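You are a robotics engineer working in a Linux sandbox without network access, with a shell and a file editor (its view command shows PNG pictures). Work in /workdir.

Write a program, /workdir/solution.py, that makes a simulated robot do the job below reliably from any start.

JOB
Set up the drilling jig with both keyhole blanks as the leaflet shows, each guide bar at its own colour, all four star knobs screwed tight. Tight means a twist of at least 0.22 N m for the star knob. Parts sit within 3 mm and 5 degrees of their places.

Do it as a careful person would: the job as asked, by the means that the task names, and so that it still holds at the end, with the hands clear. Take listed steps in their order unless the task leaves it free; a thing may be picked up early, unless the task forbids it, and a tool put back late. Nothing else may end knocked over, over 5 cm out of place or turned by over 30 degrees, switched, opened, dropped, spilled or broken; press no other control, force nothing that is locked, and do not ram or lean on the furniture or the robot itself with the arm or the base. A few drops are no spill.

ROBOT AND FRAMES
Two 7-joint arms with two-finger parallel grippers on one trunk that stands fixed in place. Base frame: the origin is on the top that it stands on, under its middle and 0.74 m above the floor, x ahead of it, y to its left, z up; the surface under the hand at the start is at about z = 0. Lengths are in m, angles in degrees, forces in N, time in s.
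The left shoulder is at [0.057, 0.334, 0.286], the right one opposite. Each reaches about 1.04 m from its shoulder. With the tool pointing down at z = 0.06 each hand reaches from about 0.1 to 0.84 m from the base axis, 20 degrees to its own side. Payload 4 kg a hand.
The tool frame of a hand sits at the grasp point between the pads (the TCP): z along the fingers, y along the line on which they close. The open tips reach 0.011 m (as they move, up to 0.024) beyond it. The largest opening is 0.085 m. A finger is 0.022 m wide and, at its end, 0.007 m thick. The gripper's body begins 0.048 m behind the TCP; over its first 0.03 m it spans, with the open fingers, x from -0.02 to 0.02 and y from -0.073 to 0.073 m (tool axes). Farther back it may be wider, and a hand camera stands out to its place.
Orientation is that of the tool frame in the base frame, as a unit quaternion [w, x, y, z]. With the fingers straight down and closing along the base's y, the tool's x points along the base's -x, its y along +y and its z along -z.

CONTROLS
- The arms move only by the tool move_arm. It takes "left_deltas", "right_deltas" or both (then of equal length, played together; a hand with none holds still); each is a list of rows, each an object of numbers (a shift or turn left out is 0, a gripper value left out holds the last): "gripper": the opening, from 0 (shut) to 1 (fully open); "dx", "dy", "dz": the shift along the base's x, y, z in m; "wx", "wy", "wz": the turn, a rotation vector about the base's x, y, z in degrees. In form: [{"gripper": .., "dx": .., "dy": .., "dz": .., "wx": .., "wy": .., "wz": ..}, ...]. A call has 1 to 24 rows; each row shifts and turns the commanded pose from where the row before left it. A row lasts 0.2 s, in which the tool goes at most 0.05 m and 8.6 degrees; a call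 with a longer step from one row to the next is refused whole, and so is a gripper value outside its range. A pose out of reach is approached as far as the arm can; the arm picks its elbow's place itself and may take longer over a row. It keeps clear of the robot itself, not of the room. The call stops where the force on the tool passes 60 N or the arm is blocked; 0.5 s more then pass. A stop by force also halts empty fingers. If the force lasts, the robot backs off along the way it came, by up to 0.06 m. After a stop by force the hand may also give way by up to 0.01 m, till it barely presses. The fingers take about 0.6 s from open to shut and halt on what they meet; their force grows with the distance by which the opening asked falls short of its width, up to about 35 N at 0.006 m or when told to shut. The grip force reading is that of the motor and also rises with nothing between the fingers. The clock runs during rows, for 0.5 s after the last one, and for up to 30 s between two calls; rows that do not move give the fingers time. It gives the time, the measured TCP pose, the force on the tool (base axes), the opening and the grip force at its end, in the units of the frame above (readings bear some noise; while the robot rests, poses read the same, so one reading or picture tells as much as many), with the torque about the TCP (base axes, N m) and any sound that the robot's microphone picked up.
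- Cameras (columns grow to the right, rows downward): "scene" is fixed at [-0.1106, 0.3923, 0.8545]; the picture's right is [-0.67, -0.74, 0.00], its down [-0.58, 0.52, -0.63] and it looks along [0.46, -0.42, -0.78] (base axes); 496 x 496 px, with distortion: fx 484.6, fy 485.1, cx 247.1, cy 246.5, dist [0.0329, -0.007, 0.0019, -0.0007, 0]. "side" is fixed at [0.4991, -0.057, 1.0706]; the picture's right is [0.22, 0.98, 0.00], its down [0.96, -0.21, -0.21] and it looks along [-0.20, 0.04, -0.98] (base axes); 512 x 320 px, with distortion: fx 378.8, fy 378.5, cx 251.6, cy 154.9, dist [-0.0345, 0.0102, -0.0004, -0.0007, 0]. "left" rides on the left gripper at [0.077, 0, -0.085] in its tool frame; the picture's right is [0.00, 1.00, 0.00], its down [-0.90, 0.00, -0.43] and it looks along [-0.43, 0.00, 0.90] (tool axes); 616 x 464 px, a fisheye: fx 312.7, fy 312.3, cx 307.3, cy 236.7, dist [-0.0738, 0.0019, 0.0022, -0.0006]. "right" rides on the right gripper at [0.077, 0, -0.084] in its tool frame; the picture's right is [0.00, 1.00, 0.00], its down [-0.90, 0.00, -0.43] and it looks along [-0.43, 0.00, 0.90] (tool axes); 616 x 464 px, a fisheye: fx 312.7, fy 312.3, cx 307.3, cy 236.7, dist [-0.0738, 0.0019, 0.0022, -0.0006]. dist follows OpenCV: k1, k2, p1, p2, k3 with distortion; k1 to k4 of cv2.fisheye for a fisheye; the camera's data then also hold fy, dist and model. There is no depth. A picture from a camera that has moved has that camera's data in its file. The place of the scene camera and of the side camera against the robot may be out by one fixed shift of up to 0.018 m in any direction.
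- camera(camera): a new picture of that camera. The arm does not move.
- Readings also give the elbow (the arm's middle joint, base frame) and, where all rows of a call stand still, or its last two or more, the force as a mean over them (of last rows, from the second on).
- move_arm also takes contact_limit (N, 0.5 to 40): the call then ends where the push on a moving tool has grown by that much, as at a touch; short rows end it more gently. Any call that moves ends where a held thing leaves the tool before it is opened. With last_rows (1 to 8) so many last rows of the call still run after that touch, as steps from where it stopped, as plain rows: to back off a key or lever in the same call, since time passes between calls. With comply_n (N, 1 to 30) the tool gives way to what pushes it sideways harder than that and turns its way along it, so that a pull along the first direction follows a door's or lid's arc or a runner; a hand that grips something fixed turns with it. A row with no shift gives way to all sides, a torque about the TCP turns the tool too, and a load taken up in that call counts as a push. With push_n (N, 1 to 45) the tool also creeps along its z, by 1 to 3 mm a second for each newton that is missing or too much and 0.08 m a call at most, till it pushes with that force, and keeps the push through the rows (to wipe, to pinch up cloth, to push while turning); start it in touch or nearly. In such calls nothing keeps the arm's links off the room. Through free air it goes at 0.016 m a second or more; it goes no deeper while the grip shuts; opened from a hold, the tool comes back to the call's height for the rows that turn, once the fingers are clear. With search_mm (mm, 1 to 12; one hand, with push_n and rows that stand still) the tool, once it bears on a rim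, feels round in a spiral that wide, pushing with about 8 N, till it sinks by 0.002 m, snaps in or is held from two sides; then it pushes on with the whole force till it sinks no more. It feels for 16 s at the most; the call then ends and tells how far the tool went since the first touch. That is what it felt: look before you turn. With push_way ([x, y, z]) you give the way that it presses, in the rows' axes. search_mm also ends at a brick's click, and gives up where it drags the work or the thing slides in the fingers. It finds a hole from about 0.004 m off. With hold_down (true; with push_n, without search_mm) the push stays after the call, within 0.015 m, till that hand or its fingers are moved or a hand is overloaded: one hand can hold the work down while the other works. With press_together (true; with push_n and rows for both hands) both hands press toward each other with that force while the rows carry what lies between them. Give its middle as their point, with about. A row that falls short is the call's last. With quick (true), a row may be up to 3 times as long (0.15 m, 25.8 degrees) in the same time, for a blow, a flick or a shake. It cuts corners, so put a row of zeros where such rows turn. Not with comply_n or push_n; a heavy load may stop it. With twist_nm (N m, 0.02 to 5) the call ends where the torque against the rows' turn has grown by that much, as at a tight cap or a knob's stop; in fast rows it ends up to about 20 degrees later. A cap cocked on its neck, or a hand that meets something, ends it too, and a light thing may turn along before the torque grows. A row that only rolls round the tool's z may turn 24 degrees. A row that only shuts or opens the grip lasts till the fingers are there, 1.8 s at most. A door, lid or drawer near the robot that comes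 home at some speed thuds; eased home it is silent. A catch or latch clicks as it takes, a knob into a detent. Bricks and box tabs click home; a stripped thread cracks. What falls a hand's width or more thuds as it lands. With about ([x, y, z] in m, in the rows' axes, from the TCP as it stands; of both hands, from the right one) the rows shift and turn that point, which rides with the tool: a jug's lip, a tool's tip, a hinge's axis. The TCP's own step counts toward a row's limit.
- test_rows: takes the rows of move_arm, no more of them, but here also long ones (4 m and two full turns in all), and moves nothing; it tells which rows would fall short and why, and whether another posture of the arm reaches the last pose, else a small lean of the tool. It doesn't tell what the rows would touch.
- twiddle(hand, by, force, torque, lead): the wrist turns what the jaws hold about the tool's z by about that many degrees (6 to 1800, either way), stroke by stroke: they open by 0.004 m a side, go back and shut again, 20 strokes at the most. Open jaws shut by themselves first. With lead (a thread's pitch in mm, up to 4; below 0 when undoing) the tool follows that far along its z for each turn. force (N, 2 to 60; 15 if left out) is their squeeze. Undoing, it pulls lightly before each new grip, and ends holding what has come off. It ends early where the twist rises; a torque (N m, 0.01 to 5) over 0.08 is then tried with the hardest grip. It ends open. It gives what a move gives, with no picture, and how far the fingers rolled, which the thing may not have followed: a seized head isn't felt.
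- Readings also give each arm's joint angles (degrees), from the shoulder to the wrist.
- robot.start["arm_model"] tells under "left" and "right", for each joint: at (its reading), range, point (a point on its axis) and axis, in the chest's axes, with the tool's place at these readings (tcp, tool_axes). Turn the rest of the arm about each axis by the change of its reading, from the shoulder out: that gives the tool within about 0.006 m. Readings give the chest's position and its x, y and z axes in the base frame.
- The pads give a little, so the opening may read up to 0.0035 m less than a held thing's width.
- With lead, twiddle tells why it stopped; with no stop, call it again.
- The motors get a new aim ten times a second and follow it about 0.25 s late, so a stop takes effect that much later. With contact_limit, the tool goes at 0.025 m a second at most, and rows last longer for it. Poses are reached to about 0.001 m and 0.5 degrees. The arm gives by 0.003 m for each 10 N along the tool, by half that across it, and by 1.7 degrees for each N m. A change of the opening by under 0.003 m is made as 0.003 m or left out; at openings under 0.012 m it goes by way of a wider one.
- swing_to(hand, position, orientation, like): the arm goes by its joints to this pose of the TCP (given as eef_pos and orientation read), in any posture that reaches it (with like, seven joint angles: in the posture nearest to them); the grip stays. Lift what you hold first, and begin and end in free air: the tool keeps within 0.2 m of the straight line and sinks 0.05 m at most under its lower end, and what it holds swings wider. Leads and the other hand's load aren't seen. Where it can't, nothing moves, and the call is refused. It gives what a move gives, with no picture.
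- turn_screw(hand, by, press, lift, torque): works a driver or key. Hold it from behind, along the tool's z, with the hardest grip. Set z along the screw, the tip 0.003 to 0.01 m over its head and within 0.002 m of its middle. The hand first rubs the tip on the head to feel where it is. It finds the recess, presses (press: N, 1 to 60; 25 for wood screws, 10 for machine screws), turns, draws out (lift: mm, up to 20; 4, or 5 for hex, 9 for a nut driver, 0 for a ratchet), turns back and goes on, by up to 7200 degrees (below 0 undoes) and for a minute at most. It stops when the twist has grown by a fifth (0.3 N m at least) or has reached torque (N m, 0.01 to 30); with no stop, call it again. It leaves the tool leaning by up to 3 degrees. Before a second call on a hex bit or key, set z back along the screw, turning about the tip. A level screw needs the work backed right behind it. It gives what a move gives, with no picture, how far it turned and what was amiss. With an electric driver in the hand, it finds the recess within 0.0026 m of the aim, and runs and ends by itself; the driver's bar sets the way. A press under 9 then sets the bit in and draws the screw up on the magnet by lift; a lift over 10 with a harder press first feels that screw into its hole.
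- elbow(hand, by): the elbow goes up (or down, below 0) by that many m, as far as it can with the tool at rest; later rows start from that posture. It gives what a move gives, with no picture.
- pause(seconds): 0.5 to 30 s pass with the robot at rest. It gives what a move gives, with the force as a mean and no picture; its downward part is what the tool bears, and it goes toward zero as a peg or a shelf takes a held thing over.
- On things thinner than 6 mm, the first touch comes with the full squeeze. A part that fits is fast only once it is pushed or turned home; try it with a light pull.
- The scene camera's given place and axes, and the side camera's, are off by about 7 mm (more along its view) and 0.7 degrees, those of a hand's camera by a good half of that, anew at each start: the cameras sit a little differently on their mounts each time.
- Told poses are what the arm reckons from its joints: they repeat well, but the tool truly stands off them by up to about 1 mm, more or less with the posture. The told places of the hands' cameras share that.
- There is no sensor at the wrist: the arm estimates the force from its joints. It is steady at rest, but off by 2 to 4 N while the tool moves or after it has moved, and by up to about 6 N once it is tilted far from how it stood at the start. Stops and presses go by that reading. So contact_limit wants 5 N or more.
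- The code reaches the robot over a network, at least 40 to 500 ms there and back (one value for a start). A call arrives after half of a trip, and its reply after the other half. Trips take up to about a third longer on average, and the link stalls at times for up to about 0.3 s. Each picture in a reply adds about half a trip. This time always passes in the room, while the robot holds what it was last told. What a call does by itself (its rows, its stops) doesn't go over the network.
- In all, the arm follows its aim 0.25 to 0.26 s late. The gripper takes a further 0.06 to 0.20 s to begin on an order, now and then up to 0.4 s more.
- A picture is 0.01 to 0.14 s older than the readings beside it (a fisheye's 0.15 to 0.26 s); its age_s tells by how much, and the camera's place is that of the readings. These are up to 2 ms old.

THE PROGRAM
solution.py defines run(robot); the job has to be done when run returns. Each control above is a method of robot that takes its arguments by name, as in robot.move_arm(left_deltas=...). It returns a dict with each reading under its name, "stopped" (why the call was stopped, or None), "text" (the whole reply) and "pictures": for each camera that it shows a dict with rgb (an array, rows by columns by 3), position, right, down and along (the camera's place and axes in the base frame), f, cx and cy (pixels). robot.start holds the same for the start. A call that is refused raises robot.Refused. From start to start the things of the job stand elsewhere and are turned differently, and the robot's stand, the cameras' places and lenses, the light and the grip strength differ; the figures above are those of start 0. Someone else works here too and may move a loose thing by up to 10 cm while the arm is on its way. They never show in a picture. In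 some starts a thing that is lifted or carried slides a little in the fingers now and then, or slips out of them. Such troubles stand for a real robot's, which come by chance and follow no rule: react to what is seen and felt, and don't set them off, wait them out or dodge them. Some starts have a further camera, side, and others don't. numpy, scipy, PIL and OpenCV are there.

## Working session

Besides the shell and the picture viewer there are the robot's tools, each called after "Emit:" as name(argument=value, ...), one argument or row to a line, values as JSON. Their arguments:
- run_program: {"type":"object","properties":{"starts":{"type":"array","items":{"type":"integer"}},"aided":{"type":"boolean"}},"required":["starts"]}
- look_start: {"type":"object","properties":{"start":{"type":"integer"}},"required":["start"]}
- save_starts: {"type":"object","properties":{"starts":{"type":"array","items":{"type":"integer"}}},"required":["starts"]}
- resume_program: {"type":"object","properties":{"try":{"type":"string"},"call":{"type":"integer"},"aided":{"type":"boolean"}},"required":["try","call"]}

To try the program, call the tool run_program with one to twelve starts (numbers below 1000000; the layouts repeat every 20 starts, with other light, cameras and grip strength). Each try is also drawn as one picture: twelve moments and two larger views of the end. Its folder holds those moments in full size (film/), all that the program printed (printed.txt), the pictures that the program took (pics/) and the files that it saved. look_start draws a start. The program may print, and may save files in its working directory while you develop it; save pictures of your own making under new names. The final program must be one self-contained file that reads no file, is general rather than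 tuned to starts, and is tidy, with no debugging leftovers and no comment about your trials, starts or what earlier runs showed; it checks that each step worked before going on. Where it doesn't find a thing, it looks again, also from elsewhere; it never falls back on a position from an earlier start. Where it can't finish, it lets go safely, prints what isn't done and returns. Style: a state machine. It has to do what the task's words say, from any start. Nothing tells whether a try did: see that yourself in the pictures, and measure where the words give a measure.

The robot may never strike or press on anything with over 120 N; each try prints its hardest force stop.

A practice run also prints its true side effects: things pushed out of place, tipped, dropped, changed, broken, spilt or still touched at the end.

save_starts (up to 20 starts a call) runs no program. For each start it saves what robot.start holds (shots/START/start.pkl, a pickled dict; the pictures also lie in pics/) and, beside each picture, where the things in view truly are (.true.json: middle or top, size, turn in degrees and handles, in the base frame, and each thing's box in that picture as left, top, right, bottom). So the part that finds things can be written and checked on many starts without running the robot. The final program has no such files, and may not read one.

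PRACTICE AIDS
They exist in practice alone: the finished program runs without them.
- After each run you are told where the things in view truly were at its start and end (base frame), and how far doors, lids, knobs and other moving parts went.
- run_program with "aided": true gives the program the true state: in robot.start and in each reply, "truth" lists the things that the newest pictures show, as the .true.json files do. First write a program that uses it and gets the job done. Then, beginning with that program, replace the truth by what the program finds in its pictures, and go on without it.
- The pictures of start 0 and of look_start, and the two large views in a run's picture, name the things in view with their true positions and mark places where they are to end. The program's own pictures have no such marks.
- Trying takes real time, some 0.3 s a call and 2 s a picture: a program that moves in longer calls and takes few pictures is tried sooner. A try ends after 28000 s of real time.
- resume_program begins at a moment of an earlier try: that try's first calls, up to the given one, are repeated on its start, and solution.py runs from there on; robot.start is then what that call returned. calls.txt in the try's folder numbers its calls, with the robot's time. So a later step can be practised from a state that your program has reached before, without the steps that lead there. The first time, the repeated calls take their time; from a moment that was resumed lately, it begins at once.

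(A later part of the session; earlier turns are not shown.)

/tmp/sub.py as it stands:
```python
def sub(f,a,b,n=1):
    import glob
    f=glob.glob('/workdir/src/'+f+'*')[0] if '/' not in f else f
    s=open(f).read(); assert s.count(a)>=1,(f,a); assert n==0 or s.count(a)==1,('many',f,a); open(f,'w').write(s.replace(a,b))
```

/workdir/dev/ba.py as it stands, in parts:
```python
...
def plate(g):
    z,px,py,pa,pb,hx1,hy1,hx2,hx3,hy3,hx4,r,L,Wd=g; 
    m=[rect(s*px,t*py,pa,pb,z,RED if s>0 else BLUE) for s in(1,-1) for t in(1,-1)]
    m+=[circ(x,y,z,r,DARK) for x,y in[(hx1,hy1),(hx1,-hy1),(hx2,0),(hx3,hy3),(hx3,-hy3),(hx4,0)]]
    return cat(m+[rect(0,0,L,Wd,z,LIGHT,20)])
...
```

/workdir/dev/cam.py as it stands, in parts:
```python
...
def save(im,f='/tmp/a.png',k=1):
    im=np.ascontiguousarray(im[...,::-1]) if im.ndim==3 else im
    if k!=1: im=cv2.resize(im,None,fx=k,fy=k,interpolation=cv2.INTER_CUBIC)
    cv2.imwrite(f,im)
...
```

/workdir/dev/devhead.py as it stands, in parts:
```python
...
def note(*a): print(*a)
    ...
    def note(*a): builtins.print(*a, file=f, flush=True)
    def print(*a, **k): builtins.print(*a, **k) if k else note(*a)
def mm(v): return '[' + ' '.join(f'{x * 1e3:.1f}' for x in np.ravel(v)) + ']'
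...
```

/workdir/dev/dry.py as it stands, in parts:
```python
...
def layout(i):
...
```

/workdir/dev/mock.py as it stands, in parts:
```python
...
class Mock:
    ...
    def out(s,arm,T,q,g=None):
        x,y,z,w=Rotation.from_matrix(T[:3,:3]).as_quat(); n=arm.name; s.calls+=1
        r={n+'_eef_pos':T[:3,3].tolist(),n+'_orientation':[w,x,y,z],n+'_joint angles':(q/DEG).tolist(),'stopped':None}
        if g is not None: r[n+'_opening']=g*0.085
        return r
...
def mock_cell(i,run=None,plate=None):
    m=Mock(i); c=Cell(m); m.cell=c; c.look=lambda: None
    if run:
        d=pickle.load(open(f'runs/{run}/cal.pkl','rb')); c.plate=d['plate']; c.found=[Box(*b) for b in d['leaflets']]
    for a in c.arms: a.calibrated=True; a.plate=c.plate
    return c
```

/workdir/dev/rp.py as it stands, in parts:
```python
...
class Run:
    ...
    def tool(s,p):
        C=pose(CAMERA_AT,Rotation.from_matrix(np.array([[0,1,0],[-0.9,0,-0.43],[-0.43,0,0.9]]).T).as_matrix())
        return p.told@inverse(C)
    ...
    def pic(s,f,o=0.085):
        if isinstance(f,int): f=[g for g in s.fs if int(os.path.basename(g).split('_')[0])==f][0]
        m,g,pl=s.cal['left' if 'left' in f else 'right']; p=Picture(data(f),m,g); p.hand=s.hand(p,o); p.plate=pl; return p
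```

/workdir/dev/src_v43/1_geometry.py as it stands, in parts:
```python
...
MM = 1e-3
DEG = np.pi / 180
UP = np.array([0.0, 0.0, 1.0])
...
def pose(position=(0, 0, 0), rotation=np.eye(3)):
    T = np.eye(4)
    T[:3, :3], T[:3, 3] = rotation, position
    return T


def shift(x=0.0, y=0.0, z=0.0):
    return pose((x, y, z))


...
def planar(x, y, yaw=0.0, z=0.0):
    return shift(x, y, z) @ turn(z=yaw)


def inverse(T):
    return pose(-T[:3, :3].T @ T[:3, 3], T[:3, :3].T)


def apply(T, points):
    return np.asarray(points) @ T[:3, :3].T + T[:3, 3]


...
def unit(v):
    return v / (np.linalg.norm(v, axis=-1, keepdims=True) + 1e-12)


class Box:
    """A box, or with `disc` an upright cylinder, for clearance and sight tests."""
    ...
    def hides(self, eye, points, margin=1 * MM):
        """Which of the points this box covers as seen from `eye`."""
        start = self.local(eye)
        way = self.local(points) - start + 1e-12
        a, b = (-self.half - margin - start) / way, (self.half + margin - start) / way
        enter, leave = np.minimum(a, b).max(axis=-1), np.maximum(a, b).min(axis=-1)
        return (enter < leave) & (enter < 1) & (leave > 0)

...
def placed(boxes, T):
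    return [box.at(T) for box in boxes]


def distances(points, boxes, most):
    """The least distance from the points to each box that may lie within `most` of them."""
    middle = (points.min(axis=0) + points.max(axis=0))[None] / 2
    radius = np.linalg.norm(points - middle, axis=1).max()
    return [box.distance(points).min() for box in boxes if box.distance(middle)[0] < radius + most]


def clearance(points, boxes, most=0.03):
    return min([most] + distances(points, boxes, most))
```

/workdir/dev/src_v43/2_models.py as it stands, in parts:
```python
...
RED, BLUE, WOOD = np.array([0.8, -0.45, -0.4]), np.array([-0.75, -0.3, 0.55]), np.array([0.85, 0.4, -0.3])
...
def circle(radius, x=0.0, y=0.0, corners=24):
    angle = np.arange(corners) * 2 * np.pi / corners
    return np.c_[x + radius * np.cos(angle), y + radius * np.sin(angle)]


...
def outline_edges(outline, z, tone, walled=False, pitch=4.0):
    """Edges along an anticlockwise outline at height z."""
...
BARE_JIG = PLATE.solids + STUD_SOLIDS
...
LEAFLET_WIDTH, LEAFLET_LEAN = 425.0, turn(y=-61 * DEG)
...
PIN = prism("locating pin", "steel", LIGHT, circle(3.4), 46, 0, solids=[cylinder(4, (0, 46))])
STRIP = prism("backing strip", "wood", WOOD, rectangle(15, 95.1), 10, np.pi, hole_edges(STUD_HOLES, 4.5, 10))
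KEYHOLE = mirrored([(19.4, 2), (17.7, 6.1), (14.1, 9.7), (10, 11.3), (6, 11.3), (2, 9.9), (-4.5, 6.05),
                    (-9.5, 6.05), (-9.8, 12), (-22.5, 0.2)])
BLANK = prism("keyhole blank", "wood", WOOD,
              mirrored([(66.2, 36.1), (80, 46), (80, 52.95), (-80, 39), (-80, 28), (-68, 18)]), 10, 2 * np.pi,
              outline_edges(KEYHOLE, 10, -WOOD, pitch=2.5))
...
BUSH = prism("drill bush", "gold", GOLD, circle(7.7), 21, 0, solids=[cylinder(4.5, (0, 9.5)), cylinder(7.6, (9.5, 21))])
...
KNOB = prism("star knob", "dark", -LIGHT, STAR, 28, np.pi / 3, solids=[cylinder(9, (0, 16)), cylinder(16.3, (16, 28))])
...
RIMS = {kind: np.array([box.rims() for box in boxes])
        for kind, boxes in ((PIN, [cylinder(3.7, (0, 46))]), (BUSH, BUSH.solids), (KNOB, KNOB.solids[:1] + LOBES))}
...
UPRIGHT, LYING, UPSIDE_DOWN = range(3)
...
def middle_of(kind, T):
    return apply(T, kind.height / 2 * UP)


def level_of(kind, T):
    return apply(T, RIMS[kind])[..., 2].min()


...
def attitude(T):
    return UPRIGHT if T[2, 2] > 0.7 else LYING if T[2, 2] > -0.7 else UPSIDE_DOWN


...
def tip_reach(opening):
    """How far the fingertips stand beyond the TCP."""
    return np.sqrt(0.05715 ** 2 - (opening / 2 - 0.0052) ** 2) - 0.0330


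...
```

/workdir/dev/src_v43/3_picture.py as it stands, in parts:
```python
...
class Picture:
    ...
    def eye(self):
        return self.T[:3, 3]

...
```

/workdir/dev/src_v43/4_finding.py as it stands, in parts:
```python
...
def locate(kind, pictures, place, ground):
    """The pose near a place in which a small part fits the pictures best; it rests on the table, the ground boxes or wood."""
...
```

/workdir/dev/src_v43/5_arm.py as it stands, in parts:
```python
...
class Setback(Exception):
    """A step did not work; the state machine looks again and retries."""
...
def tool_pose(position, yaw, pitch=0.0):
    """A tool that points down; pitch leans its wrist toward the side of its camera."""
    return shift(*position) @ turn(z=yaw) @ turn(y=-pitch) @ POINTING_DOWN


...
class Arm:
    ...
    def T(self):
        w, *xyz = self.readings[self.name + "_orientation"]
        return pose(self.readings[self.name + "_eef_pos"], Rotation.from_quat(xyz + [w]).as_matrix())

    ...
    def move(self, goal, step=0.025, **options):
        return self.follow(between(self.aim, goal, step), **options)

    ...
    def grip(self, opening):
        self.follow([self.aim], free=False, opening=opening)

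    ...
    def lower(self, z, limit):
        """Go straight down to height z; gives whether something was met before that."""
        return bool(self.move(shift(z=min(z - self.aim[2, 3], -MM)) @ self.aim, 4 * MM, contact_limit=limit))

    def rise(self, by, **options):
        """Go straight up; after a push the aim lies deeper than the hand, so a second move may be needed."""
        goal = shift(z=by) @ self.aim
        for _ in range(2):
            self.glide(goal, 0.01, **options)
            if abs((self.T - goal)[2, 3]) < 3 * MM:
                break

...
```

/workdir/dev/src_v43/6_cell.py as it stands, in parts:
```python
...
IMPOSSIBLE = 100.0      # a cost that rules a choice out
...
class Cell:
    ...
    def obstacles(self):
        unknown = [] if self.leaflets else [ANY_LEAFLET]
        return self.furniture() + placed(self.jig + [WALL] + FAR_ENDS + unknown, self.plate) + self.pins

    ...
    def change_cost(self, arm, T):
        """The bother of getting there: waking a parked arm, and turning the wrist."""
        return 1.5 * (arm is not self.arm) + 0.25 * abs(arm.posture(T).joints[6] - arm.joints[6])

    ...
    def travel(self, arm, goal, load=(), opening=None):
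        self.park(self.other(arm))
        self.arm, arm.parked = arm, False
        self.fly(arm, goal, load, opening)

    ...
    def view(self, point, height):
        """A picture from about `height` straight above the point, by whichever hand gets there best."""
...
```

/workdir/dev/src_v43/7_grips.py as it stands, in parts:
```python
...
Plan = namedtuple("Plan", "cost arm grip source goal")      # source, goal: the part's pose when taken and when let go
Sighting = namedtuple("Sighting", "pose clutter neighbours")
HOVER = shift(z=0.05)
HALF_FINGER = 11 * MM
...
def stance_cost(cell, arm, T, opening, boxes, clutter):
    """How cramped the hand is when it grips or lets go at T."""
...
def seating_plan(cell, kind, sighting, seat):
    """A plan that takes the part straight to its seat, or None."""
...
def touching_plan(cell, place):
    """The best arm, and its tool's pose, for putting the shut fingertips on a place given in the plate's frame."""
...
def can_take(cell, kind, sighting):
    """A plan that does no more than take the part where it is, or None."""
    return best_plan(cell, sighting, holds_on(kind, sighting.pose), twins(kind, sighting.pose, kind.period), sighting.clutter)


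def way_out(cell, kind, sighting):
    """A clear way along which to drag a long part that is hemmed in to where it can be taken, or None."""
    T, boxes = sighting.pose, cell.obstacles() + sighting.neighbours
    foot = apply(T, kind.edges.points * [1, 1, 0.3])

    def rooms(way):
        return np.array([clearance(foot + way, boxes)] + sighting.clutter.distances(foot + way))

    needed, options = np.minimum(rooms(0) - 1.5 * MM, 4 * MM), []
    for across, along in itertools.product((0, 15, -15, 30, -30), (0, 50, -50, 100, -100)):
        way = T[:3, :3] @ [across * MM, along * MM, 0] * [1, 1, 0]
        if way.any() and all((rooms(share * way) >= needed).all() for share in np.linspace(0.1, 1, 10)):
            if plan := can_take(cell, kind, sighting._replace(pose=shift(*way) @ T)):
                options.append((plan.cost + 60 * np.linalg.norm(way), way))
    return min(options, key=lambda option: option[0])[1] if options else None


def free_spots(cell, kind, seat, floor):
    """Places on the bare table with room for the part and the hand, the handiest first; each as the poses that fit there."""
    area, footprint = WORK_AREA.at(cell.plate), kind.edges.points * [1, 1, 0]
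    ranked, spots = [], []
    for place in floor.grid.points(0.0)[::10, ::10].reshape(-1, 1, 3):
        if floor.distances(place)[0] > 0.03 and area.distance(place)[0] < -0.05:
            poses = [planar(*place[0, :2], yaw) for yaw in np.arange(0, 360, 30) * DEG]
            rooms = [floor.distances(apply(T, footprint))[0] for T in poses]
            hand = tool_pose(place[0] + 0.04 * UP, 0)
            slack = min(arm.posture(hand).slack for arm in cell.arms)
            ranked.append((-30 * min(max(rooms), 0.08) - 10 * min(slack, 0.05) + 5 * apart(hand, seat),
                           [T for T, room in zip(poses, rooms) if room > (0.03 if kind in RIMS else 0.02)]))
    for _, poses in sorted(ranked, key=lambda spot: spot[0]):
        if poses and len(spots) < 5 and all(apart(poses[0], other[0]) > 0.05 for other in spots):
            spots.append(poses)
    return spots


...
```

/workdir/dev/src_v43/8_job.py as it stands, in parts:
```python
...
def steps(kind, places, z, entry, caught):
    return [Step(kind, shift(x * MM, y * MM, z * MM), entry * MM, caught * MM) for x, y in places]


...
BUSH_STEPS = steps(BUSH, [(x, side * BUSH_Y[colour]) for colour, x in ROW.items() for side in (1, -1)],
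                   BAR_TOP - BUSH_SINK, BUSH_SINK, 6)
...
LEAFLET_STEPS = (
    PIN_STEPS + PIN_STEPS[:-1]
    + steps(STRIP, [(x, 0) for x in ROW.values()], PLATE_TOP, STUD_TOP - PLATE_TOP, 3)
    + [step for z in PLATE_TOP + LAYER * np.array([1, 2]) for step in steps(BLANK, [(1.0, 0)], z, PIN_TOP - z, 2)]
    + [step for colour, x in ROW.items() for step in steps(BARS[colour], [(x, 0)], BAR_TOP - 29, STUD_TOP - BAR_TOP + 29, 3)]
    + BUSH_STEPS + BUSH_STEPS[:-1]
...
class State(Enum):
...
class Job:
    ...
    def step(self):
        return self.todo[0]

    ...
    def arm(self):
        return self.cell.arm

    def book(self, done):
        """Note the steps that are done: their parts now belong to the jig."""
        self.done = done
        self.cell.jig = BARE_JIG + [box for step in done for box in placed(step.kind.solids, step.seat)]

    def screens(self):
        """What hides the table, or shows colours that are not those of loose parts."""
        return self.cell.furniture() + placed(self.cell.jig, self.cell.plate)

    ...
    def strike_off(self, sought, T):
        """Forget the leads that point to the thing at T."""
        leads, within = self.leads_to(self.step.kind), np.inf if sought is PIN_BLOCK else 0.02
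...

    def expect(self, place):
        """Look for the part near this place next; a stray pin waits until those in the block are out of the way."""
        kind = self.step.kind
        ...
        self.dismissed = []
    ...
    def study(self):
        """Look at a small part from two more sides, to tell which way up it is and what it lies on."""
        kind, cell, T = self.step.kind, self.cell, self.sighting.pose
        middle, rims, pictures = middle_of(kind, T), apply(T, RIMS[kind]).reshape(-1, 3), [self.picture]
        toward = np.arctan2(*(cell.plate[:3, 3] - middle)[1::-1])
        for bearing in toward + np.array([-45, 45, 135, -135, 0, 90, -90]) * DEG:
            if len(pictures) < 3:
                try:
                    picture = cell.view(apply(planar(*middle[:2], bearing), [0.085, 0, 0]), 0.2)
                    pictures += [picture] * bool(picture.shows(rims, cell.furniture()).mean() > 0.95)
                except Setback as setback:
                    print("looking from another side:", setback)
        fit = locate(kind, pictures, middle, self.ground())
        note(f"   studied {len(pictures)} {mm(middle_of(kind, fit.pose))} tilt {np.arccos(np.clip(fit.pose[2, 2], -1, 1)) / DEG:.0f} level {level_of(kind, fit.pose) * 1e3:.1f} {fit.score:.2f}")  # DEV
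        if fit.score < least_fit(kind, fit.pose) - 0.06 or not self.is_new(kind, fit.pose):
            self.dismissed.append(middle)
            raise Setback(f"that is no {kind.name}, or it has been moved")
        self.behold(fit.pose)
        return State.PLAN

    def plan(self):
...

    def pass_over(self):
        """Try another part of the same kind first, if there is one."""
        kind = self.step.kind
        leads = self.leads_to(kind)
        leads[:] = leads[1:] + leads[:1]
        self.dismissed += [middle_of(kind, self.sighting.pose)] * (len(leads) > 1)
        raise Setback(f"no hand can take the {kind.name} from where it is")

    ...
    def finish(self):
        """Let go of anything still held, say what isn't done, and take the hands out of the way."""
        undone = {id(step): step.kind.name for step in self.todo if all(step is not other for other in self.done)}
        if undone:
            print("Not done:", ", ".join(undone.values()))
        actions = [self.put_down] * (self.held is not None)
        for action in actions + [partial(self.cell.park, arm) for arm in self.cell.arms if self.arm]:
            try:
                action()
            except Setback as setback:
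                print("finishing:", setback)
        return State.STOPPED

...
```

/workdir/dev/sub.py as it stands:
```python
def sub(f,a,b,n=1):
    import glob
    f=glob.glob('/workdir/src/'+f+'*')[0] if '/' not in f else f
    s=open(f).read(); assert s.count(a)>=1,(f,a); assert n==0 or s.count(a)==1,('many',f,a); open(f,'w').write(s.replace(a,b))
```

```bash
cd /workdir; python3 - <<'EOF'
from PIL import Image
import glob,os
W=Image.new('RGB',(616*3,464*2))
for j,r in enumerate(('160','177')):
    fs=sorted(glob.glob(f'runs/043_start{r}/pics/*.png'))
    for i,k in enumerate((-1,-4,-7) if j else (-1,-5,-8)): W.paste(Image.open(fs[k]),(616*i,464*j)); print(fs[k])
W.save('/tmp/m.png')
EOF
grep -n -B42 -A14 MISSING runs/039_start145/notes.txt | cut -c1-150
```

```text
runs/043_start160/pics/713_right.png
runs/043_start160/pics/671_right.png
runs/043_start160/pics/639_right.png
runs/043_start177/pics/727_right.png
runs/043_start177/pics/696_right.png
runs/043_start177/pics/658_left.png
1-left camera: [-1.5 -3.7 5.0] plate [315.0 89.4 0.2][0.0 -0.0 -0.1] 0.17 3
2-right camera: [6.1 1.6 -0.1] plate [313.3 90.7 -0.0][0.1 0.0 -0.6] 0.15 3
3-== 0 locating pin call 69
4-   pin block [481.1 175.1 -0.5][0.0 -0.0 -0.1] 0.99 86
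5-   plan left cost 0.2 grip [-0.0 0.0 52.1][0.0 -0.0 0.0]
6-   again [0.3 -0.2 0.0][0.0 -0.0 -0.4] 1.00 16
7-   gripped 8.0 off [0.0 0.4 0.2][0.1 -0.3 -0.1]
8-   at seat [-0.1 0.1 0.2] 0.94 326 open 8.0 call 86
9-   down [-0.0 0.0 0.1] [0.4 -0.1 -0.9] F [ 0.2 -1.   3.2]
10-   felt 0.5
11-== 1 locating pin call 93
12-   pin block [481.2 174.7 0.0][-0.0 -0.0 179.8] 1.00 86
13-   plan left cost 0.0 grip [-0.0 0.0 52.1][0.0 -0.0 0.0]
14-   again [0.2 0.2 0.0][0.0 -0.0 0.1] 0.98 48
15-   gripped 8.0 off [0.2 -0.1 0.5][0.1 0.1 -0.1]
16-   at seat [0.1 0.2 0.3] 0.97 342 open 8.0 call 111
17-   down [-0.1 -0.1 -0.2] [0.0 0.1 -0.3] F [-0.9 -1.   1.6]
18-   felt 0.5
19-== 2 locating pin call 118
20-   pin block [481.0 174.7 -0.2][0.0 -0.0 -0.1] 0.99 86
21-   plan left cost 0.0 grip [-0.0 0.0 52.1][0.0 -0.0 0.0]
22-   again [0.1 -0.3 -0.1][-0.0 0.0 0.2] 1.00 59
23-   gripped 8.0 off [0.5 0.2 0.2][0.1 -0.2 0.4]
24-   at seat [0.0 0.0 0.6] 0.97 203 open 8.0 call 136
25-   down [-0.1 0.2 0.0] [0.3 0.2 0.3] F [-2.4  0.1  7.8]
26-   felt 0.6
27-== 3 locating pin call 143
28-   pin block [481.2 174.7 -0.1][-0.0 0.0 179.8] 0.99 86
29-   plan left cost 1.4 grip [-0.0 0.0 52.1][0.0 -0.0 0.0]
30-   again [0.2 0.1 0.0][0.0 -0.0 -0.0] 1.00 21
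31-   gripped 8.0 off [0.3 0.6 0.4][-0.1 0.1 0.1]
32-   at seat [-0.2 -0.1 0.2] 0.90 248 open 8.0 call 161
33-   down [0.1 0.2 0.2] [0.2 -0.4 -0.0] F [-0.7 -0.6  1. ]
34-   felt 0.5
35-== 4 locating pin call 168
36-   pin block [481.3 174.6 -0.1][0.0 0.0 179.9] 1.00 86
37-   plan left cost 0.0 grip [-0.0 0.0 52.1][0.0 -0.0 0.0]
38-   again [0.3 0.1 0.0][-0.0 0.0 -0.0] 1.00 18
39-   gripped 8.0 off [0.2 -0.2 0.3][-0.1 -0.2 -0.1]
40-LINE_UP: stopped on the way: stopped (left hand): the held thing left the tool; the commanded pose is now the measured one
41-   recover call 183 at [245.0 89.0 141.8][0.0 -0.2 75.0] open 0.0
42-   felt -3.7
43:MISSING: the locating pin isn't in its place
44-   recover call 187 at [244.3 89.4 96.0][0.0 -0.2 75.0] open 0.0
45-   pin block [481.3 174.8 -0.1][0.0 -0.0 -0.2] 1.00 86
46-   plan left cost 0.0 grip [-0.0 0.0 52.1][0.0 -0.0 0.0]
47-   again [-0.0 0.5 -0.2][-0.0 -0.0 0.1] 0.99 82
48-   gripped 8.0 off [0.1 -0.9 0.3][-0.2 -0.0 0.1]
49-   at seat [-0.1 -0.3 0.5] 0.95 244 open 8.0 call 206
50-   down [-0.3 0.2 -0.0] [-0.1 0.4 -0.5] F [-0.1 -3.   1.4]
51-   felt 0.3
52-== 5 locating pin call 213
53-   pin block [481.3 174.9 -0.3][-0.0 -0.0 179.9] 1.00 86
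54-   locating pin [242.3 89.3 18.0][0.0 0.0 3.7] 0.69 1
55-   locating pin [165.7 116.5 3.7][-19.5 88.5 19.5] 0.95 1
56-   locating pin [165.9 115.9 3.7][-19.0 88.5 19.0] 1.02 1
57-   studied 3 [186.2 125.3 4.0] tilt 90 level 0.3 0.92
```

View /tmp/m.png

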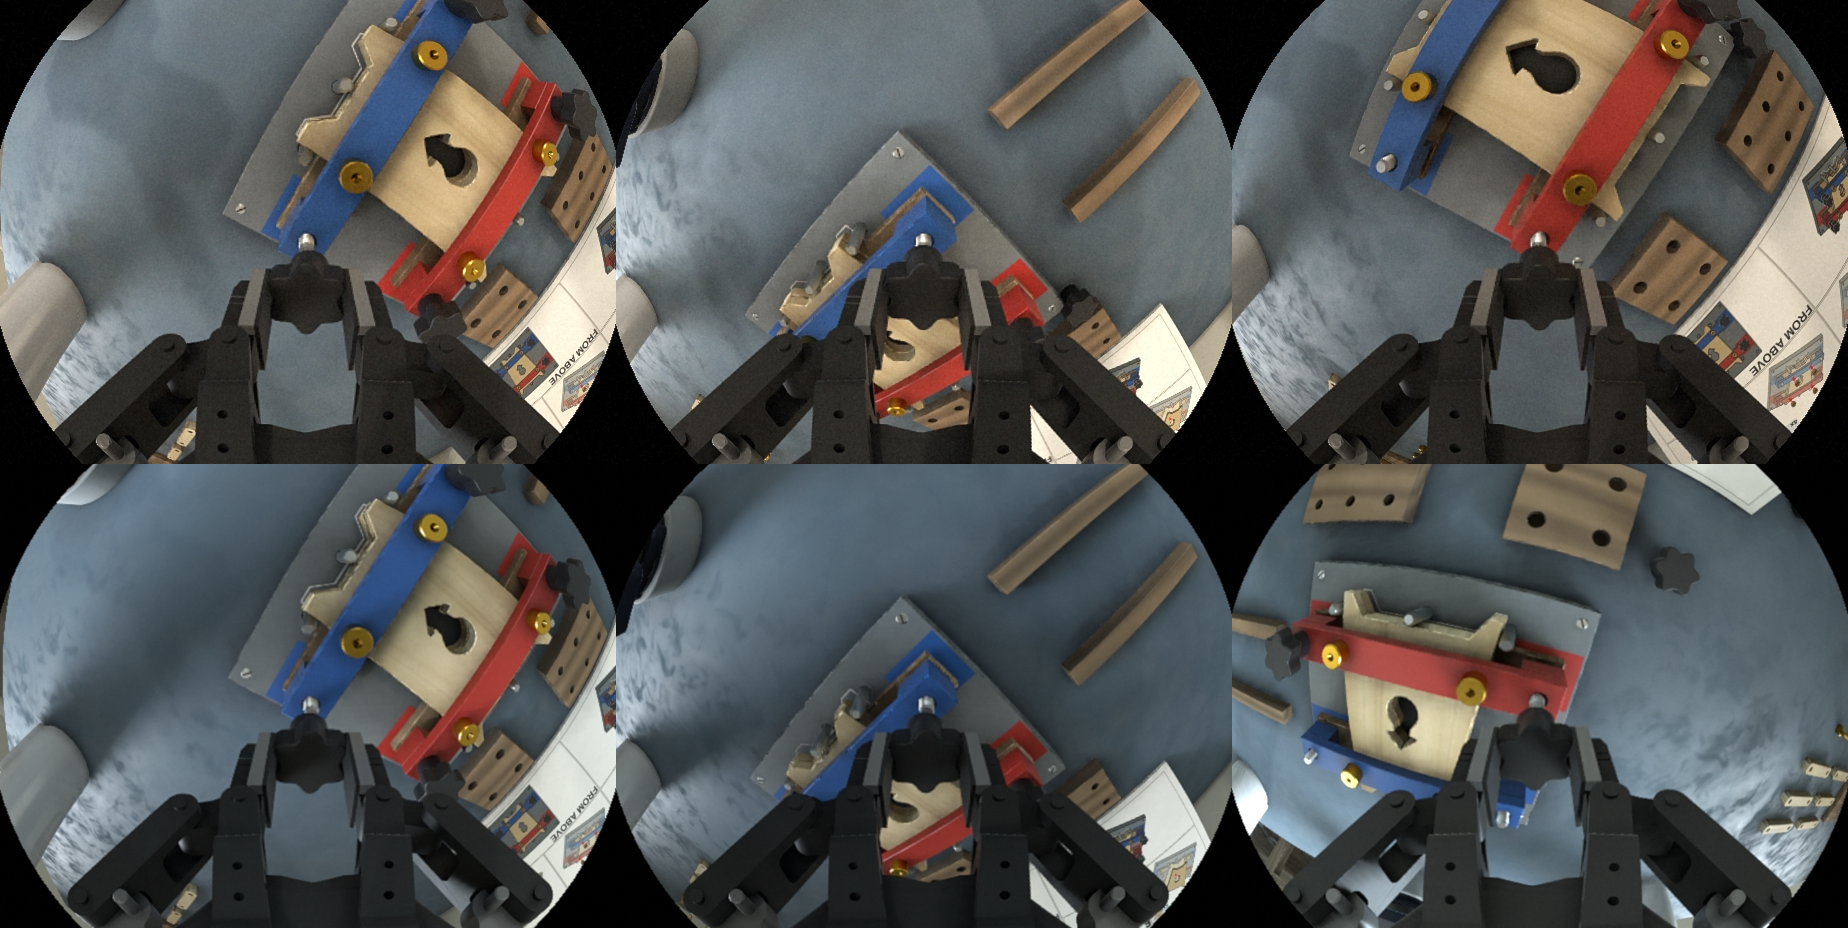

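```bash
cd /workdir; cat dev/drops.py; cat dev/mock.py | head -60; cat dev/dry.py | head -60; grep -n "BLANK" src/*
```

```text
import sys;sys.path.insert(0,'dev')
from lib import *
KINDS={k.name:k for k in (PIN,BUSH,KNOB,STRIP,BLANK,*BARS.values())}
def samples():
    out=[]
    for d in sorted(glob.glob('runs/020_*')):
        run=d[5:]; S=pickle.load(open(d+'/shots.pkl','rb'))
        fs=sorted((f for f in glob.glob(d+'/pics/*_*t.png') if '/000_' not in f),key=lambda f:int(os.path.basename(f).split('_')[0]))
        for k in range(0,len(S),3):
            name,where,place,_,_=S[k+1]; tr={}
            for s in S[k:k+3]:
                for t in s[4]:
                    if t['name']==name: tr[tuple(t['centre'])]=t
            t=min(tr.values(),key=lambda t:np.linalg.norm(np.array(t['centre'][:2])-place[:2])) if tr else None
            out.append(dict(run=run,kind=KINDS[name],where=where,place=place,truth=t,files=[os.path.basename(fs[s[3]])[:-4] for s in S[k:k+3]],all=S[k+1][4]))
    return out
if __name__=='__main__':
    A=samples()
    for kn in ('locating pin','drill bush','star knob','bar','blank','strip'):
        print(kn,' '.join(f"{i}:{s['where'][0]}"+(f"{np.linalg.norm(np.array(s['truth']['centre'][:2])-s['place'][:2])*1e3:.0f}/z{s['truth']['centre'][2]*1e3:.0f}/t{s['truth']['tilt']:.0f}" if s['truth'] else '?') for i,s in enumerate(A) if kn in s['kind'].name))
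    for kn,f in (('pin','/tmp/a.png'),('bush','/tmp/b.png'),('knob','/tmp/c.png')):
        ims=[]
        for i,s in enumerate(A):
            if kn in s['kind'].name:
                p=pic(s['run'],s['files'][1]); P=np.array(s['truth']['centre']) if s['truth'] and np.linalg.norm(np.array(s['truth']['centre'][:2])-s['place'][:2])<0.01 else s['place']
                im=crop(p,P,55,2,gain=1.3); cv2.putText(im,str(i),(3,14),0,0.5,(0,255,0)); ims.append(im)
        cv2.imwrite(f,tile(ims,6)[...,::-1])
import sys;sys.path.insert(0,'dev')
from lib import *
class Mock:
    class Refused(Exception): pass
    def __init__(s,i):
        s.start=start(i); s.cell=None; s.calls=0; s.q={}
    def out(s,arm,T,q,g=None):
        x,y,z,w=Rotation.from_matrix(T[:3,:3]).as_quat(); n=arm.name; s.calls+=1
        r={n+'_eef_pos':T[:3,3].tolist(),n+'_orientation':[w,x,y,z],n+'_joint angles':(q/DEG).tolist(),'stopped':None}
        if g is not None: r[n+'_opening']=g*0.085
        return r
    def arm(s,n): return [a for a in s.cell.arms if a.name==n][0]
    def swing_to(s,hand,position,orientation,like):
        a=s.arm(hand); w,*v=orientation
        return s.out(a,pose(position,Rotation.from_quat(v+[w]).as_matrix()),np.array(like)*DEG)
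    def move_arm(s,**k):
        n='left' if 'left_deltas' in k else 'right'; a=s.arm(n); T=a.T; g=None
        for r in k[n+'_deltas']:
            T=pose(T[:3,3]+[r['dx'],r['dy'],r['dz']],(turn(r['wx']*DEG,r['wy']*DEG,r['wz']*DEG)@T)[:3,:3]); g=r.get('gripper',g)
        return s.out(a,T,a.joints+wrap(a.posture(T).joints-a.joints),g)
def mock_cell(i,run=None,plate=None):
    m=Mock(i); c=Cell(m); m.cell=c; c.look=lambda: None
    if run:
        d=pickle.load(open(f'runs/{run}/cal.pkl','rb')); c.plate=d['plate']; c.found=[Box(*b) for b in d['leaflets']]
    for a in c.arms: a.calibrated=True; a.plate=c.plate
    return c
import sys;sys.path.insert(0,'dev')
from mock import *
def layout(i):
    T=truth.things(i); by=lambda n:[t for t in T if t['name']==n]
    b=min(by('keyhole blank'),key=lambda t:t['centre'][1]); yaw=(b['yaw']+90)*DEG
    plate=planar(*b['centre'][:2],yaw)@shift(0.0135,-0.193)
    def P(t): return planar(*t['centre'][:2],(t['yaw']+90)*DEG,t['foot_top_z'][0] if not t['tilt'] else 0)
    parts={PIN:[P(t) for t in by('locating pin')],STRIP:[P(t) for t in by('backing strip')],BLANK:[P(t) for t in by('keyhole blank')],
      BARS['red']:[P(t) for t in by('red guide bar')],BARS['blue']:[P(t) for t in by('blue guide bar')],
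      BUSH:[P(t)@resting(BUSH,90 if t['tilt'] else 0) for t in by('drill bush')]}
    rg=np.random.default_rng(i)
    parts[KNOB]=[plate@planar(x*MM,y*MM,rg.uniform(0,1)) for x,y in [(185,220),(180,-170),(225,-290),(100,330)]]
    return plate,parts
def dry(i):
    c=mock_cell(i); plate,parts=layout(i); c.plate=plate
    for a in c.arms: a.plate=plate
    out=[]; t0=time.time()
    def attempt(name,f):
        t=time.time(); n=c.robot.calls
        try: r=f()
        except Setback as e: out.append(f'{name} FAILED {e};'); return None
        if time.time()-t>8: out.append(f'{name} slow {time.time()-t:.0f};')
        return r or True
    for a in c.arms:
        toward = unit(np.r_[(a.shoulder - plate[:3, 3])[:2], 0])
        places = [np.r_[plate[:2, 3], 0.19] + toward * d for d in (0, 0.03, -0.03, 0.06, -0.06, 0.09, 0.12, 0.15)]
        places = [p for p in places if a.posture(tool_pose(p, 0)).slack > 0.03]
        attempt('cal'+a.name,lambda:c.travel(a,tool_pose(places[0],a.bearing(tool_pose(places[0],0))+np.pi-a.sense*125*DEG),opening=0.085))
    for p in sorted(apply(plate,[np.r_[p,0] for p in SURVEY_PLACES]),key=lambda p:np.linalg.norm(p-c.arm.shoulder)):
        attempt(f'survey{mm(apply(inverse(plate),p)[:2])}',lambda:c.view(p,0.38))
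    c.leaflets=[Box.span((0,335),e,(-150,0)).at(plate@shift(x)@LEAFLET_LEAN) for x,e in ((0.226,(-250,220)),(0.212,(-934,-500)))]
    done=[]
    def book(): c.jig=BARE_JIG+[b for s in done for b in placed(s.kind.solids,s.seat)]
    def feel(s):
        a,T=touching_plan(c,apply(s.seat,s.kind.height*UP)); c.travel(a,shift(z=0.017)@T,opening=0.0); a.glide(T); a.rise(0.025)
        if T[2,2]>-0.999: out.append(f'{s.kind.name} tilted feel;')
    for n,s in enumerate(LEAFLET_STEPS):
        if any(s is o for o in done):
            done[:]=[o for o in done if o is not s]; book(); attempt(f'{n} refeel',lambda:feel(s)); done.append(s); book(); continue
        T=parts[s.kind].pop(0); name=f'{n}{s.kind.name.split()[-1]}'
        c.pins=[b.at(o) for o in parts[PIN] for b in PIN.solids]
        attempt(name+' view',lambda:c.view(T[:3,3]*[1,1,0],0.2 if s.kind.period<2 else 0.23))
        t=time.time(); p=seating_plan(c,s.kind,Sighting(T,None,[]),plate@s.seat)
        if time.time()-t>10: out.append(f'{name} plan slow {time.time()-t:.0f};')
        if p is None: out.append(f'{name} NO PLAN;')
        else:
            a=p.arm; G=p.source@p.grip.tool
            if p.cost>9: out.append(f'{name} cost {p.cost:.0f};')
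            if attempt(name+' hover',lambda:c.travel(a,HOVER@G,opening=p.grip.width+2*p.grip.gap)):
                a.glide(G,opening=p.grip.width); a.rise(0.03); H=p.goal@p.grip.tool
                if attempt(name+' carry',lambda:c.travel(a,shift(z=s.entry+0.015)@H,placed(s.kind.solids,inverse(p.grip.tool)))):
                    a.glide(H); a.rise(0.035)
        if s.kind not in (STRIP,BLANK): attempt(name+' feel',lambda:feel(s))
        done.append(s); book()
    for a in c.arms: attempt('park',lambda:c.park(a))
    print(i,f'{time.time()-t0:.0f}s calls {c.robot.calls}',*out,flush=True)
if __name__=='__main__':
    for i in map(int,sys.argv[1:]): dry(i)
src/2_models.py:108:BLANK = prism("keyhole blank", "wood", WOOD,
src/4_finding.py:73:    levels, hits = [RACK_TOP * MM * (kind is BLANK)], []
src/4_finding.py:152:    spread = [6 * MM, 6 * MM, 8 * MM, 0.1, 0.1 if kind is BLANK else 0.01, 0.1]
src/7_grips.py:29:    if kind is BLANK:       # one finger goes into the keyhole, the other on the sloping outer edge
src/8_job.py:22:    + [step for z in PLATE_TOP + LAYER * np.array([1, 2]) for step in steps(BLANK, [(1.0, 0)], z, PIN_TOP - z, 2)]
src/8_job.py:287:        return State.PASS_OVER if kind in RIMS or kind is BLANK else State.DRAG
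src/8_job.py:417:        if kind is BLANK:       # the pins stand loose and may lean in: circling takes it past their tops
src/8_job.py:511:            return State.TICK_OFF if kind in (STRIP, BLANK) else State.FEEL
src/8_job.py:518:        too_high = abs((fit.pose - T)[2, 3]) - (1 if kind in (STRIP, BLANK) else 4) * MM
```

```bash
cd /workdir; cat > dev/t91.py <<'EOF'
import sys;sys.path.insert(0,'dev')
from dry import *
for i in (0,3,6,7,8,13):
    c=mock_cell(i); plate,parts=layout(i); c.plate=plate; c.arm=c.arms[0]; out=[]
    for a in c.arms: a.plate=plate
    c.leaflets=[Box.span((0,335),e,(-150,0)).at(plate@shift(x)@LEAFLET_LEAN) for x,e in ((0.226,(-250,220)),(0.212,(-934,-500)))]
    done=[]
    for s in LEAFLET_STEPS:
        if any(s is o for o in done): continue
        if s.kind not in (PIN,STRIP,KNOB):
            p=seating_plan(c,s.kind,Sighting(parts[s.kind].pop(0),None,[]),plate@s.seat)
            out.append(f'{p.arm.name[0]}{p.cost:.1f}{mm(p.grip.tool[:2,3])}' if p else 'none')
        done.append(s); c.jig=BARE_JIG+[b for s in done for b in placed(s.kind.solids,s.seat)]
    print(i,*out)
EOF
head -12 dev/lib.py; python3 dev/t91.py > /tmp/before
cat > /tmp/ed.py <<'EOF'
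import sys; sys.path.insert(0,'dev')
from sub import sub
sub('1', '''    """A box, or with `disc` an upright cylinder, for clearance and sight tests."""

    def __init__(self, T, half, disc=False):
        self.T, self.half, self.disc = T, np.asarray(half, float), disc

    @classmethod
    def span(cls, x, y, z, disc=False):
        low, high = np.sort(np.array([x, y, z], float) * MM).T
        return cls(pose((low + high) / 2), (high - low) / 2, disc)

    def at(self, T):
        return Box(T @ self.T, self.half, self.disc)

    def grown(self, by):
        return Box(self.T, self.half + by, self.disc)

    def local(self, points):
        return (points - self.T[:3, 3]) @ self.T[:3, :3]
''', '''    """A box for clearance and sight tests; `disc` makes it an upright cylinder, `taper` narrows it toward -x."""

    def __init__(self, T, half, disc=False, taper=0.0):
        self.T, self.half, self.disc, self.taper = T, np.asarray(half, float), disc, taper

    @classmethod
    def span(cls, x, y, z, **shape):
        low, high = np.sort(np.array([x, y, z], float) * MM).T
        return cls(pose((low + high) / 2), (high - low) / 2, **shape)

    def at(self, T):
        return Box(T @ self.T, self.half, self.disc, self.taper)

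    def grown(self, by):
        return Box(self.T, self.half + by, self.disc, self.taper)

    def local(self, points):
        """The points in the box's own frame, in which its sides are parallel."""
        q = (points - self.T[:3, 3]) @ self.T[:3, :3]
        if self.taper:
            q[..., 1] += np.sign(q[..., 1]) * self.taper * np.clip(self.half[0] - q[..., 0], 0, 2 * self.half[0])
        return q
''')
sub('2', '''              outline_edges(KEYHOLE, 10, -WOOD, pitch=2.5))''', '''              outline_edges(KEYHOLE, 10, -WOOD, pitch=2.5), solids=[Box.span((-80, 80), (-53, 53), (0, 10), taper=5 * DEG)])''')
sub('8', "steps(BLANK, [(1.0, 0)]", "steps(BLANK, [(0.4, 0)]")
EOF
python3 /tmp/ed.py; python3 dev/t91.py > /tmp/after; cat /tmp/before; diff /tmp/before /tmp/after
```

```text
import sys,time,glob,json,pickle,os;sys.path.insert(0,'dev')
from cam import save,grid as tile
import truth
def start(i): return pickle.load(open(f'shots/{i}/start.pkl','rb'))
exec(''.join(open(f).read() for f in sorted(glob.glob('src/*.py'))))
exec(open('dev/devhead.py').read())
np.set_printoptions(suppress=True,precision=3,linewidth=170)
def data(f):
    p=json.load(open(f[:-4]+'.json')); p['rgb']=cv2.imread(f)[...,::-1].copy(); return p
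def clsim(p):
    c=p.classes(); im=np.zeros(p.image.shape,np.float32)+60
    for k,col in dict(paper=(255,255,255),wood=(160,110,60),red=(255,0,0),blue=(0,60,255),gold=(255,255,0)).items():
0 l0.3[-4.2 -27.5] r2.4[-4.2 27.5] l3.1[-0.0 22.0] l3.1[-0.0 22.0] l2.3[-0.0 0.0] l2.4[-0.0 0.0] r3.8[-0.0 0.0] r7.6[8.9 0.0]
3 r1.6[-4.2 27.5] l2.8[-5.9 -27.4] l2.7[-0.0 22.0] l2.8[-0.0 22.0] l2.3[-0.0 0.0] r7.5[-20.0 -0.0] l2.3[-0.0 0.0] l2.5[-0.0 0.0]
6 r1.8[-4.2 -27.5] l2.3[-2.5 -27.6] l2.8[-0.0 -22.0] l8.1[-0.0 -31.9] l2.4[-0.0 0.0] l2.3[-0.0 0.0] r3.9[-0.0 0.0] r3.9[-0.0 0.0]
7 l0.1[-4.2 -27.5] l1.2[-4.2 27.5] r4.4[-0.0 -22.0] l4.6[-0.0 22.0] l2.3[-0.0 0.0] r3.9[-0.0 0.0] l2.4[-0.0 0.0] none
8 l2.3[-2.5 27.6] l2.1[-4.2 27.5] l2.8[-0.0 -22.0] r6.1[0.0 -23.8] r9.0[6.2 0.0] r5.9[1.9 0.0] l8.0[-8.9 0.0] l5.1[-1.9 0.0]
13 r1.6[-4.2 27.5] l2.6[-5.9 -27.4] l3.1[-0.0 22.0] l3.1[-0.0 22.0] r3.8[-0.0 0.0] l2.7[-0.0 0.0] l2.3[-0.0 0.0] l2.3[-0.0 0.0]
2c2
< 3 r1.6[-4.2 27.5] l2.8[-5.9 -27.4] l2.7[-0.0 22.0] l2.8[-0.0 22.0] l2.3[-0.0 0.0] r7.5[-20.0 -0.0] l2.3[-0.0 0.0] l2.5[-0.0 0.0]
---
> 3 r1.6[-4.2 27.5] l2.8[-5.9 -27.4] l2.7[-0.0 22.0] l2.8[-0.0 22.0] l2.3[-0.0 0.0] r7.4[-20.0 -0.0] l2.3[-0.0 0.0] l2.5[-0.0 0.0]
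5c5
< 8 l2.3[-2.5 27.6] l2.1[-4.2 27.5] l2.8[-0.0 -22.0] r6.1[0.0 -23.8] r9.0[6.2 0.0] r5.9[1.9 0.0] l8.0[-8.9 0.0] l5.1[-1.9 0.0]
---
> 8 l2.3[-2.5 27.6] l2.2[-4.2 27.5] l2.8[-0.0 -22.0] r6.1[0.0 -23.8] r9.0[6.2 0.0] r5.9[1.9 0.0] l8.0[-8.9 0.0] l5.1[-1.9 0.0]
```

```bash
cd /workdir; cat > /tmp/ed.py <<'EOF'
import sys; sys.path.insert(0,'dev')
from sub import sub
s=open('src/7_grips.py').read()
a=s.index("def way_out("); b=s.index("def free_spots(")
s=s[:a]+'''def ways_out(cell, kind, sighting):
    """Clear ways from where a part is hemmed in to where it can be taken, the best first."""
    T, boxes = sighting.pose, cell.obstacles() + sighting.neighbours
    if kind in RIMS:
        rims = apply(T, RIMS[kind])
        sides = rims[rims[..., 2] > level_of(kind, T) + 3 * MM]
        ways = [cell.plate[:3, :2] @ way for length in (15, 30, 50) for way in circle(length * MM, corners=8)]
    else:
        sides = apply(T, kind.edges.points * [1, 1, 0.3])
        ways = [T[:3, :2] @ way * [MM, MM, 0] for way in itertools.product((0, 15, -15, 30, -30), (0, 50, -50, 100, -100))]

    def rooms(way):
        return np.array([clearance(sides + way, boxes)] + sighting.clutter.distances(sides + way))

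    needed, options = np.minimum(rooms(0) - 1.5 * MM, 4 * MM), []
    for way in ways:
        if way.any() and all((rooms(share * way) >= needed).all() for share in np.linspace(0.1, 1, 10)):
            if plan := can_take(cell, kind, sighting._replace(pose=shift(*way) @ T)):
                options.append((plan.cost + 60 * np.linalg.norm(way), way))
    return [way for _, way in sorted(options, key=lambda option: option[0])]


def rolling_stroke(cell, kind, sighting, way):
    """The best stroke that rolls a small part along a way for as long as it stays under the fingertips, or None."""
    rims, boxes, ahead = apply(sighting.pose, RIMS[kind]), cell.obstacles() + sighting.neighbours, unit(way)
    top = rims[rims[..., 2] > rims[..., 2].max() - MM].mean(axis=0)
    longest, best = np.linalg.norm(way) * (2 if attitude(sighting.pose) == LYING else 1), (IMPOSSIBLE, None)
    for arm, flip, back, aside in itertools.product(cell.arms, (0, np.pi), np.array([8, 4, 0, -3, -5.5]) * MM,
                                                    np.array([0, 4, -4, 7.5, -7.5]) * MM):
        touch = tool_pose(top + tip_reach(0.0) * UP - back * ahead + aside * np.cross(UP, ahead), np.arctan2(*way[1::-1]) + flip)
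        stroke = ahead * min(longest, 2 * (back + HALF_FINGER - 2 * MM))
        cost = cell.change_cost(arm, touch) + (abs(aside) - back) / (2 * MM)
        cost += sum(stance_cost(cell, arm, T, 0.0, boxes, sighting.clutter) for T in (touch, shift(*stroke) @ touch))
        best = min(best, (cost + 4, Stroke(arm, touch, stroke)), key=lambda option: option[0])
    return best[1]


def freeing_stroke(cell, kind, sighting):
    """A stroke of the shut fingertips that draws a part away from its neighbours, or None."""
    for way in ways_out(cell, kind, sighting):
        if kind not in RIMS:
            return Stroke(*touching_plan(cell, apply(inverse(cell.plate) @ sighting.pose, kind.height * UP)), way)
        if stroke := rolling_stroke(cell, kind, sighting, way):
            return stroke
    return None


'''+s[b:]
s=s.replace("""cost = cell.change_cost(arm, touch) + (abs(aside) - back) / (2 * MM)""","""cost = cell.change_cost(arm, touch) + (abs(aside) + HALF_FINGER - back) / (2 * MM)""").replace("(cost + 4, Stroke","(cost, Stroke")
s=s.replace('''Sighting = namedtuple(''','''Stroke = namedtuple("Stroke", "arm touch way")              # touch: the tool's pose with the shut fingertips on the part
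Sighting = namedtuple(''')
open('src/7_grips.py','w').write(s)
s=open('src/8_job.py').read()
a=s.index("        return State.PASS_OVER if kind in RIMS or kind is BLANK"); b=s.index("    def pass_over(")
s=s[:a]+'''        can_wait = kind in RIMS and self.undone().count(kind) > 1 + self.setbacks // 2
        return State.PASS_OVER if can_wait or self.in_block or kind is BLANK else State.DRAG

    def drag(self):
        """Put the shut fingertips on a part that is hemmed in, and draw it away from its neighbours."""
        kind, cell = self.step.kind, self.cell
        middle, stroke = middle_of(kind, self.sighting.pose), freeing_stroke(cell, kind, self.sighting)
        if stroke is None:
            return State.PASS_OVER
        arm, touch, way = stroke
        cell.travel(arm, HOVER @ touch, opening=0.0)
        arm.lower(touch[2, 3] - 4 * MM, 6)
        note(f"   on it {mm((arm.T - touch)[:3, 3])} F {arm.force}")  # DEV
        if abs((arm.T - touch)[2, 3]) > 2.5 * MM:
            raise Setback(f"the {kind.name} isn't where it was")
        arm.move(shift(*way) @ arm.aim, (1 if kind in RIMS else 3) * MM, push_n=5 if kind in RIMS else 7, push_way=[0, 0, -1])
        note(f"   dragged {mm(way)} {mm((arm.T - touch)[:3, 3])} F {arm.force}")  # DEV
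        arm.rise(0.05)
        self.strike_off(kind, pose(middle))
        self.expect(middle + way)
        self.setbacks += 1
        return State.FIND

'''+s[b:]
open('src/8_job.py','w').write(s)
sub('8','''    def book(self, done):''','''    def undone(self):
        """The kinds of the parts that are not yet on the jig."""
        return list({id(step): step.kind for step in self.todo if all(step is not other for other in self.done)}.values())

    def book(self, done):''')
sub('8','''        undone = {id(step): step.kind.name for step in self.todo if all(step is not other for other in self.done)}
        if undone:
            print("Not done:", ", ".join(undone.values()))
''','''        if self.undone():
            print("Not done:", ", ".join(kind.name for kind in self.undone()))
''')
sub('8','''        toward = np.arctan2(*(cell.plate[:3, 3] - middle)[1::-1])
        for bearing in toward + np.array([-45, 45, 135, -135, 0, 90, -90]) * DEG:
            if len(pictures) < 3:
                try:
                    picture = cell.view(apply(planar(*middle[:2], bearing), [0.085, 0, 0]), 0.2)
''','''        bearings = np.arctan2(*(cell.plate[:3, 3] - middle)[1::-1]) + np.array([-45, 45, 135, -135, 0, 90, -90, 180]) * DEG
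        eyes, crown = [apply(planar(*middle[:2], bearing), [0.085, 0, 0.2]) for bearing in bearings], rims[rims[:, 2] > middle[2]]
        hidden = [np.any([box.hides(eye, crown, -MM) for box in self.screens()], axis=0).mean() for eye in eyes]
        for index in np.argsort(hidden, kind="stable"):
            if len(pictures) < 3:
                try:
                    picture = cell.view(eyes[index], 0.2)
''')
EOF
python3 /tmp/ed.py
cat > dev/t92.py <<'EOF'
exec(open('dev/rp.py').read())
r=Run('runs/043_start168')
done=[s for s in {id(s):s for s in LEAFLET_STEPS}.values() if s.kind is not KNOB and s is not BUSH_STEPS[1]]
P=r.pic(663).plate
scr=placed(BARE_JIG+[b for s in done for b in placed(s.kind.solids,s.seat)],P)
tr=np.array([0.293,0.336,0.026])
ps={}
for f in r.fs:
    n=int(os.path.basename(f).split('_')[0])
    if n>=663:
        p=r.pic(f)
        if p.eye[2]<0.3 and np.hypot(*(p.eye-tr)[:2])<0.11:
            fit=locate(BUSH,[p],tr,scr); ps[n]=p
            print(n,mm(p.eye-tr),mm(middle_of(BUSH,fit.pose)),attitude(fit.pose),f'{fit.score:.2f}')
for c in ((668,673,678),(668,663),(668,684,689)):
    fit=locate(BUSH,[r.pic(n) for n in c],tr,scr); print(c,mm(middle_of(BUSH,fit.pose)),attitude(fit.pose),f'{fit.score:.2f}')
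EOF
python3 dev/t92.py
```

```text
663 [73.0 12.5 166.7] [291.8 335.4 25.6] 1 0.85
668 [4.7 3.2 167.1] [292.4 335.7 25.6] 1 0.91
673 [83.1 35.4 167.1] [292.3 335.1 25.6] 1 0.58
678 [-26.0 84.1 166.6] [287.0 341.4 29.5] 0 0.39
684 [4.7 2.8 166.5] [292.1 335.4 25.6] 1 0.89
689 [75.3 10.2 166.9] [292.1 336.0 26.6] 1 0.79
748 [-15.4 86.2 167.1] [292.7 335.4 25.6] 1 0.39
758 [-14.3 9.8 167.8] [292.4 335.7 26.6] 1 0.90
763 [84.3 35.5 167.4] [292.4 335.1 25.6] 1 0.58
768 [-26.4 85.1 167.4] [292.1 336.0 26.6] 1 0.40
774 [5.4 2.9 167.5] [292.4 335.4 25.6] 1 0.89
777 [-13.7 10.3 166.8] [292.4 335.7 25.6] 1 0.89
839 [-18.2 89.7 167.5] [293.3 335.7 26.6] 1 0.38
844 [-15.1 14.1 167.5] [292.7 335.7 25.6] 1 0.90
849 [83.2 35.0 167.5] [292.4 335.1 25.6] 1 0.59
854 [-27.3 83.2 167.0] [292.4 336.0 26.6] 1 0.45
859 [5.9 2.9 167.8] [292.4 335.7 26.6] 1 0.90
862 [-15.3 14.3 166.8] [292.7 335.7 25.6] 1 0.88
931 [-22.2 26.4 166.5] [293.0 335.4 25.6] 1 0.85
936 [4.4 3.9 167.4] [292.4 335.6 25.6] 1 0.93
941 [82.7 35.0 166.8] [291.8 335.1 25.6] 1 0.63
946 [-26.2 84.1 167.2] [291.8 335.7 26.6] 1 0.40
951 [4.3 2.1 166.7] [292.1 335.4 25.6] 1 0.90
956 [-21.6 25.5 168.0] [293.0 335.7 25.6] 1 0.87
961 [-22.4 96.6 166.8] [294.5 324.7 26.6] 1 0.41
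(668, 673, 678) [292.4 335.4 25.6] 1 0.60
(668, 663) [292.4 335.6 26.6] 1 0.86
(668, 684, 689) [292.4 335.7 25.6] 1 0.85
```

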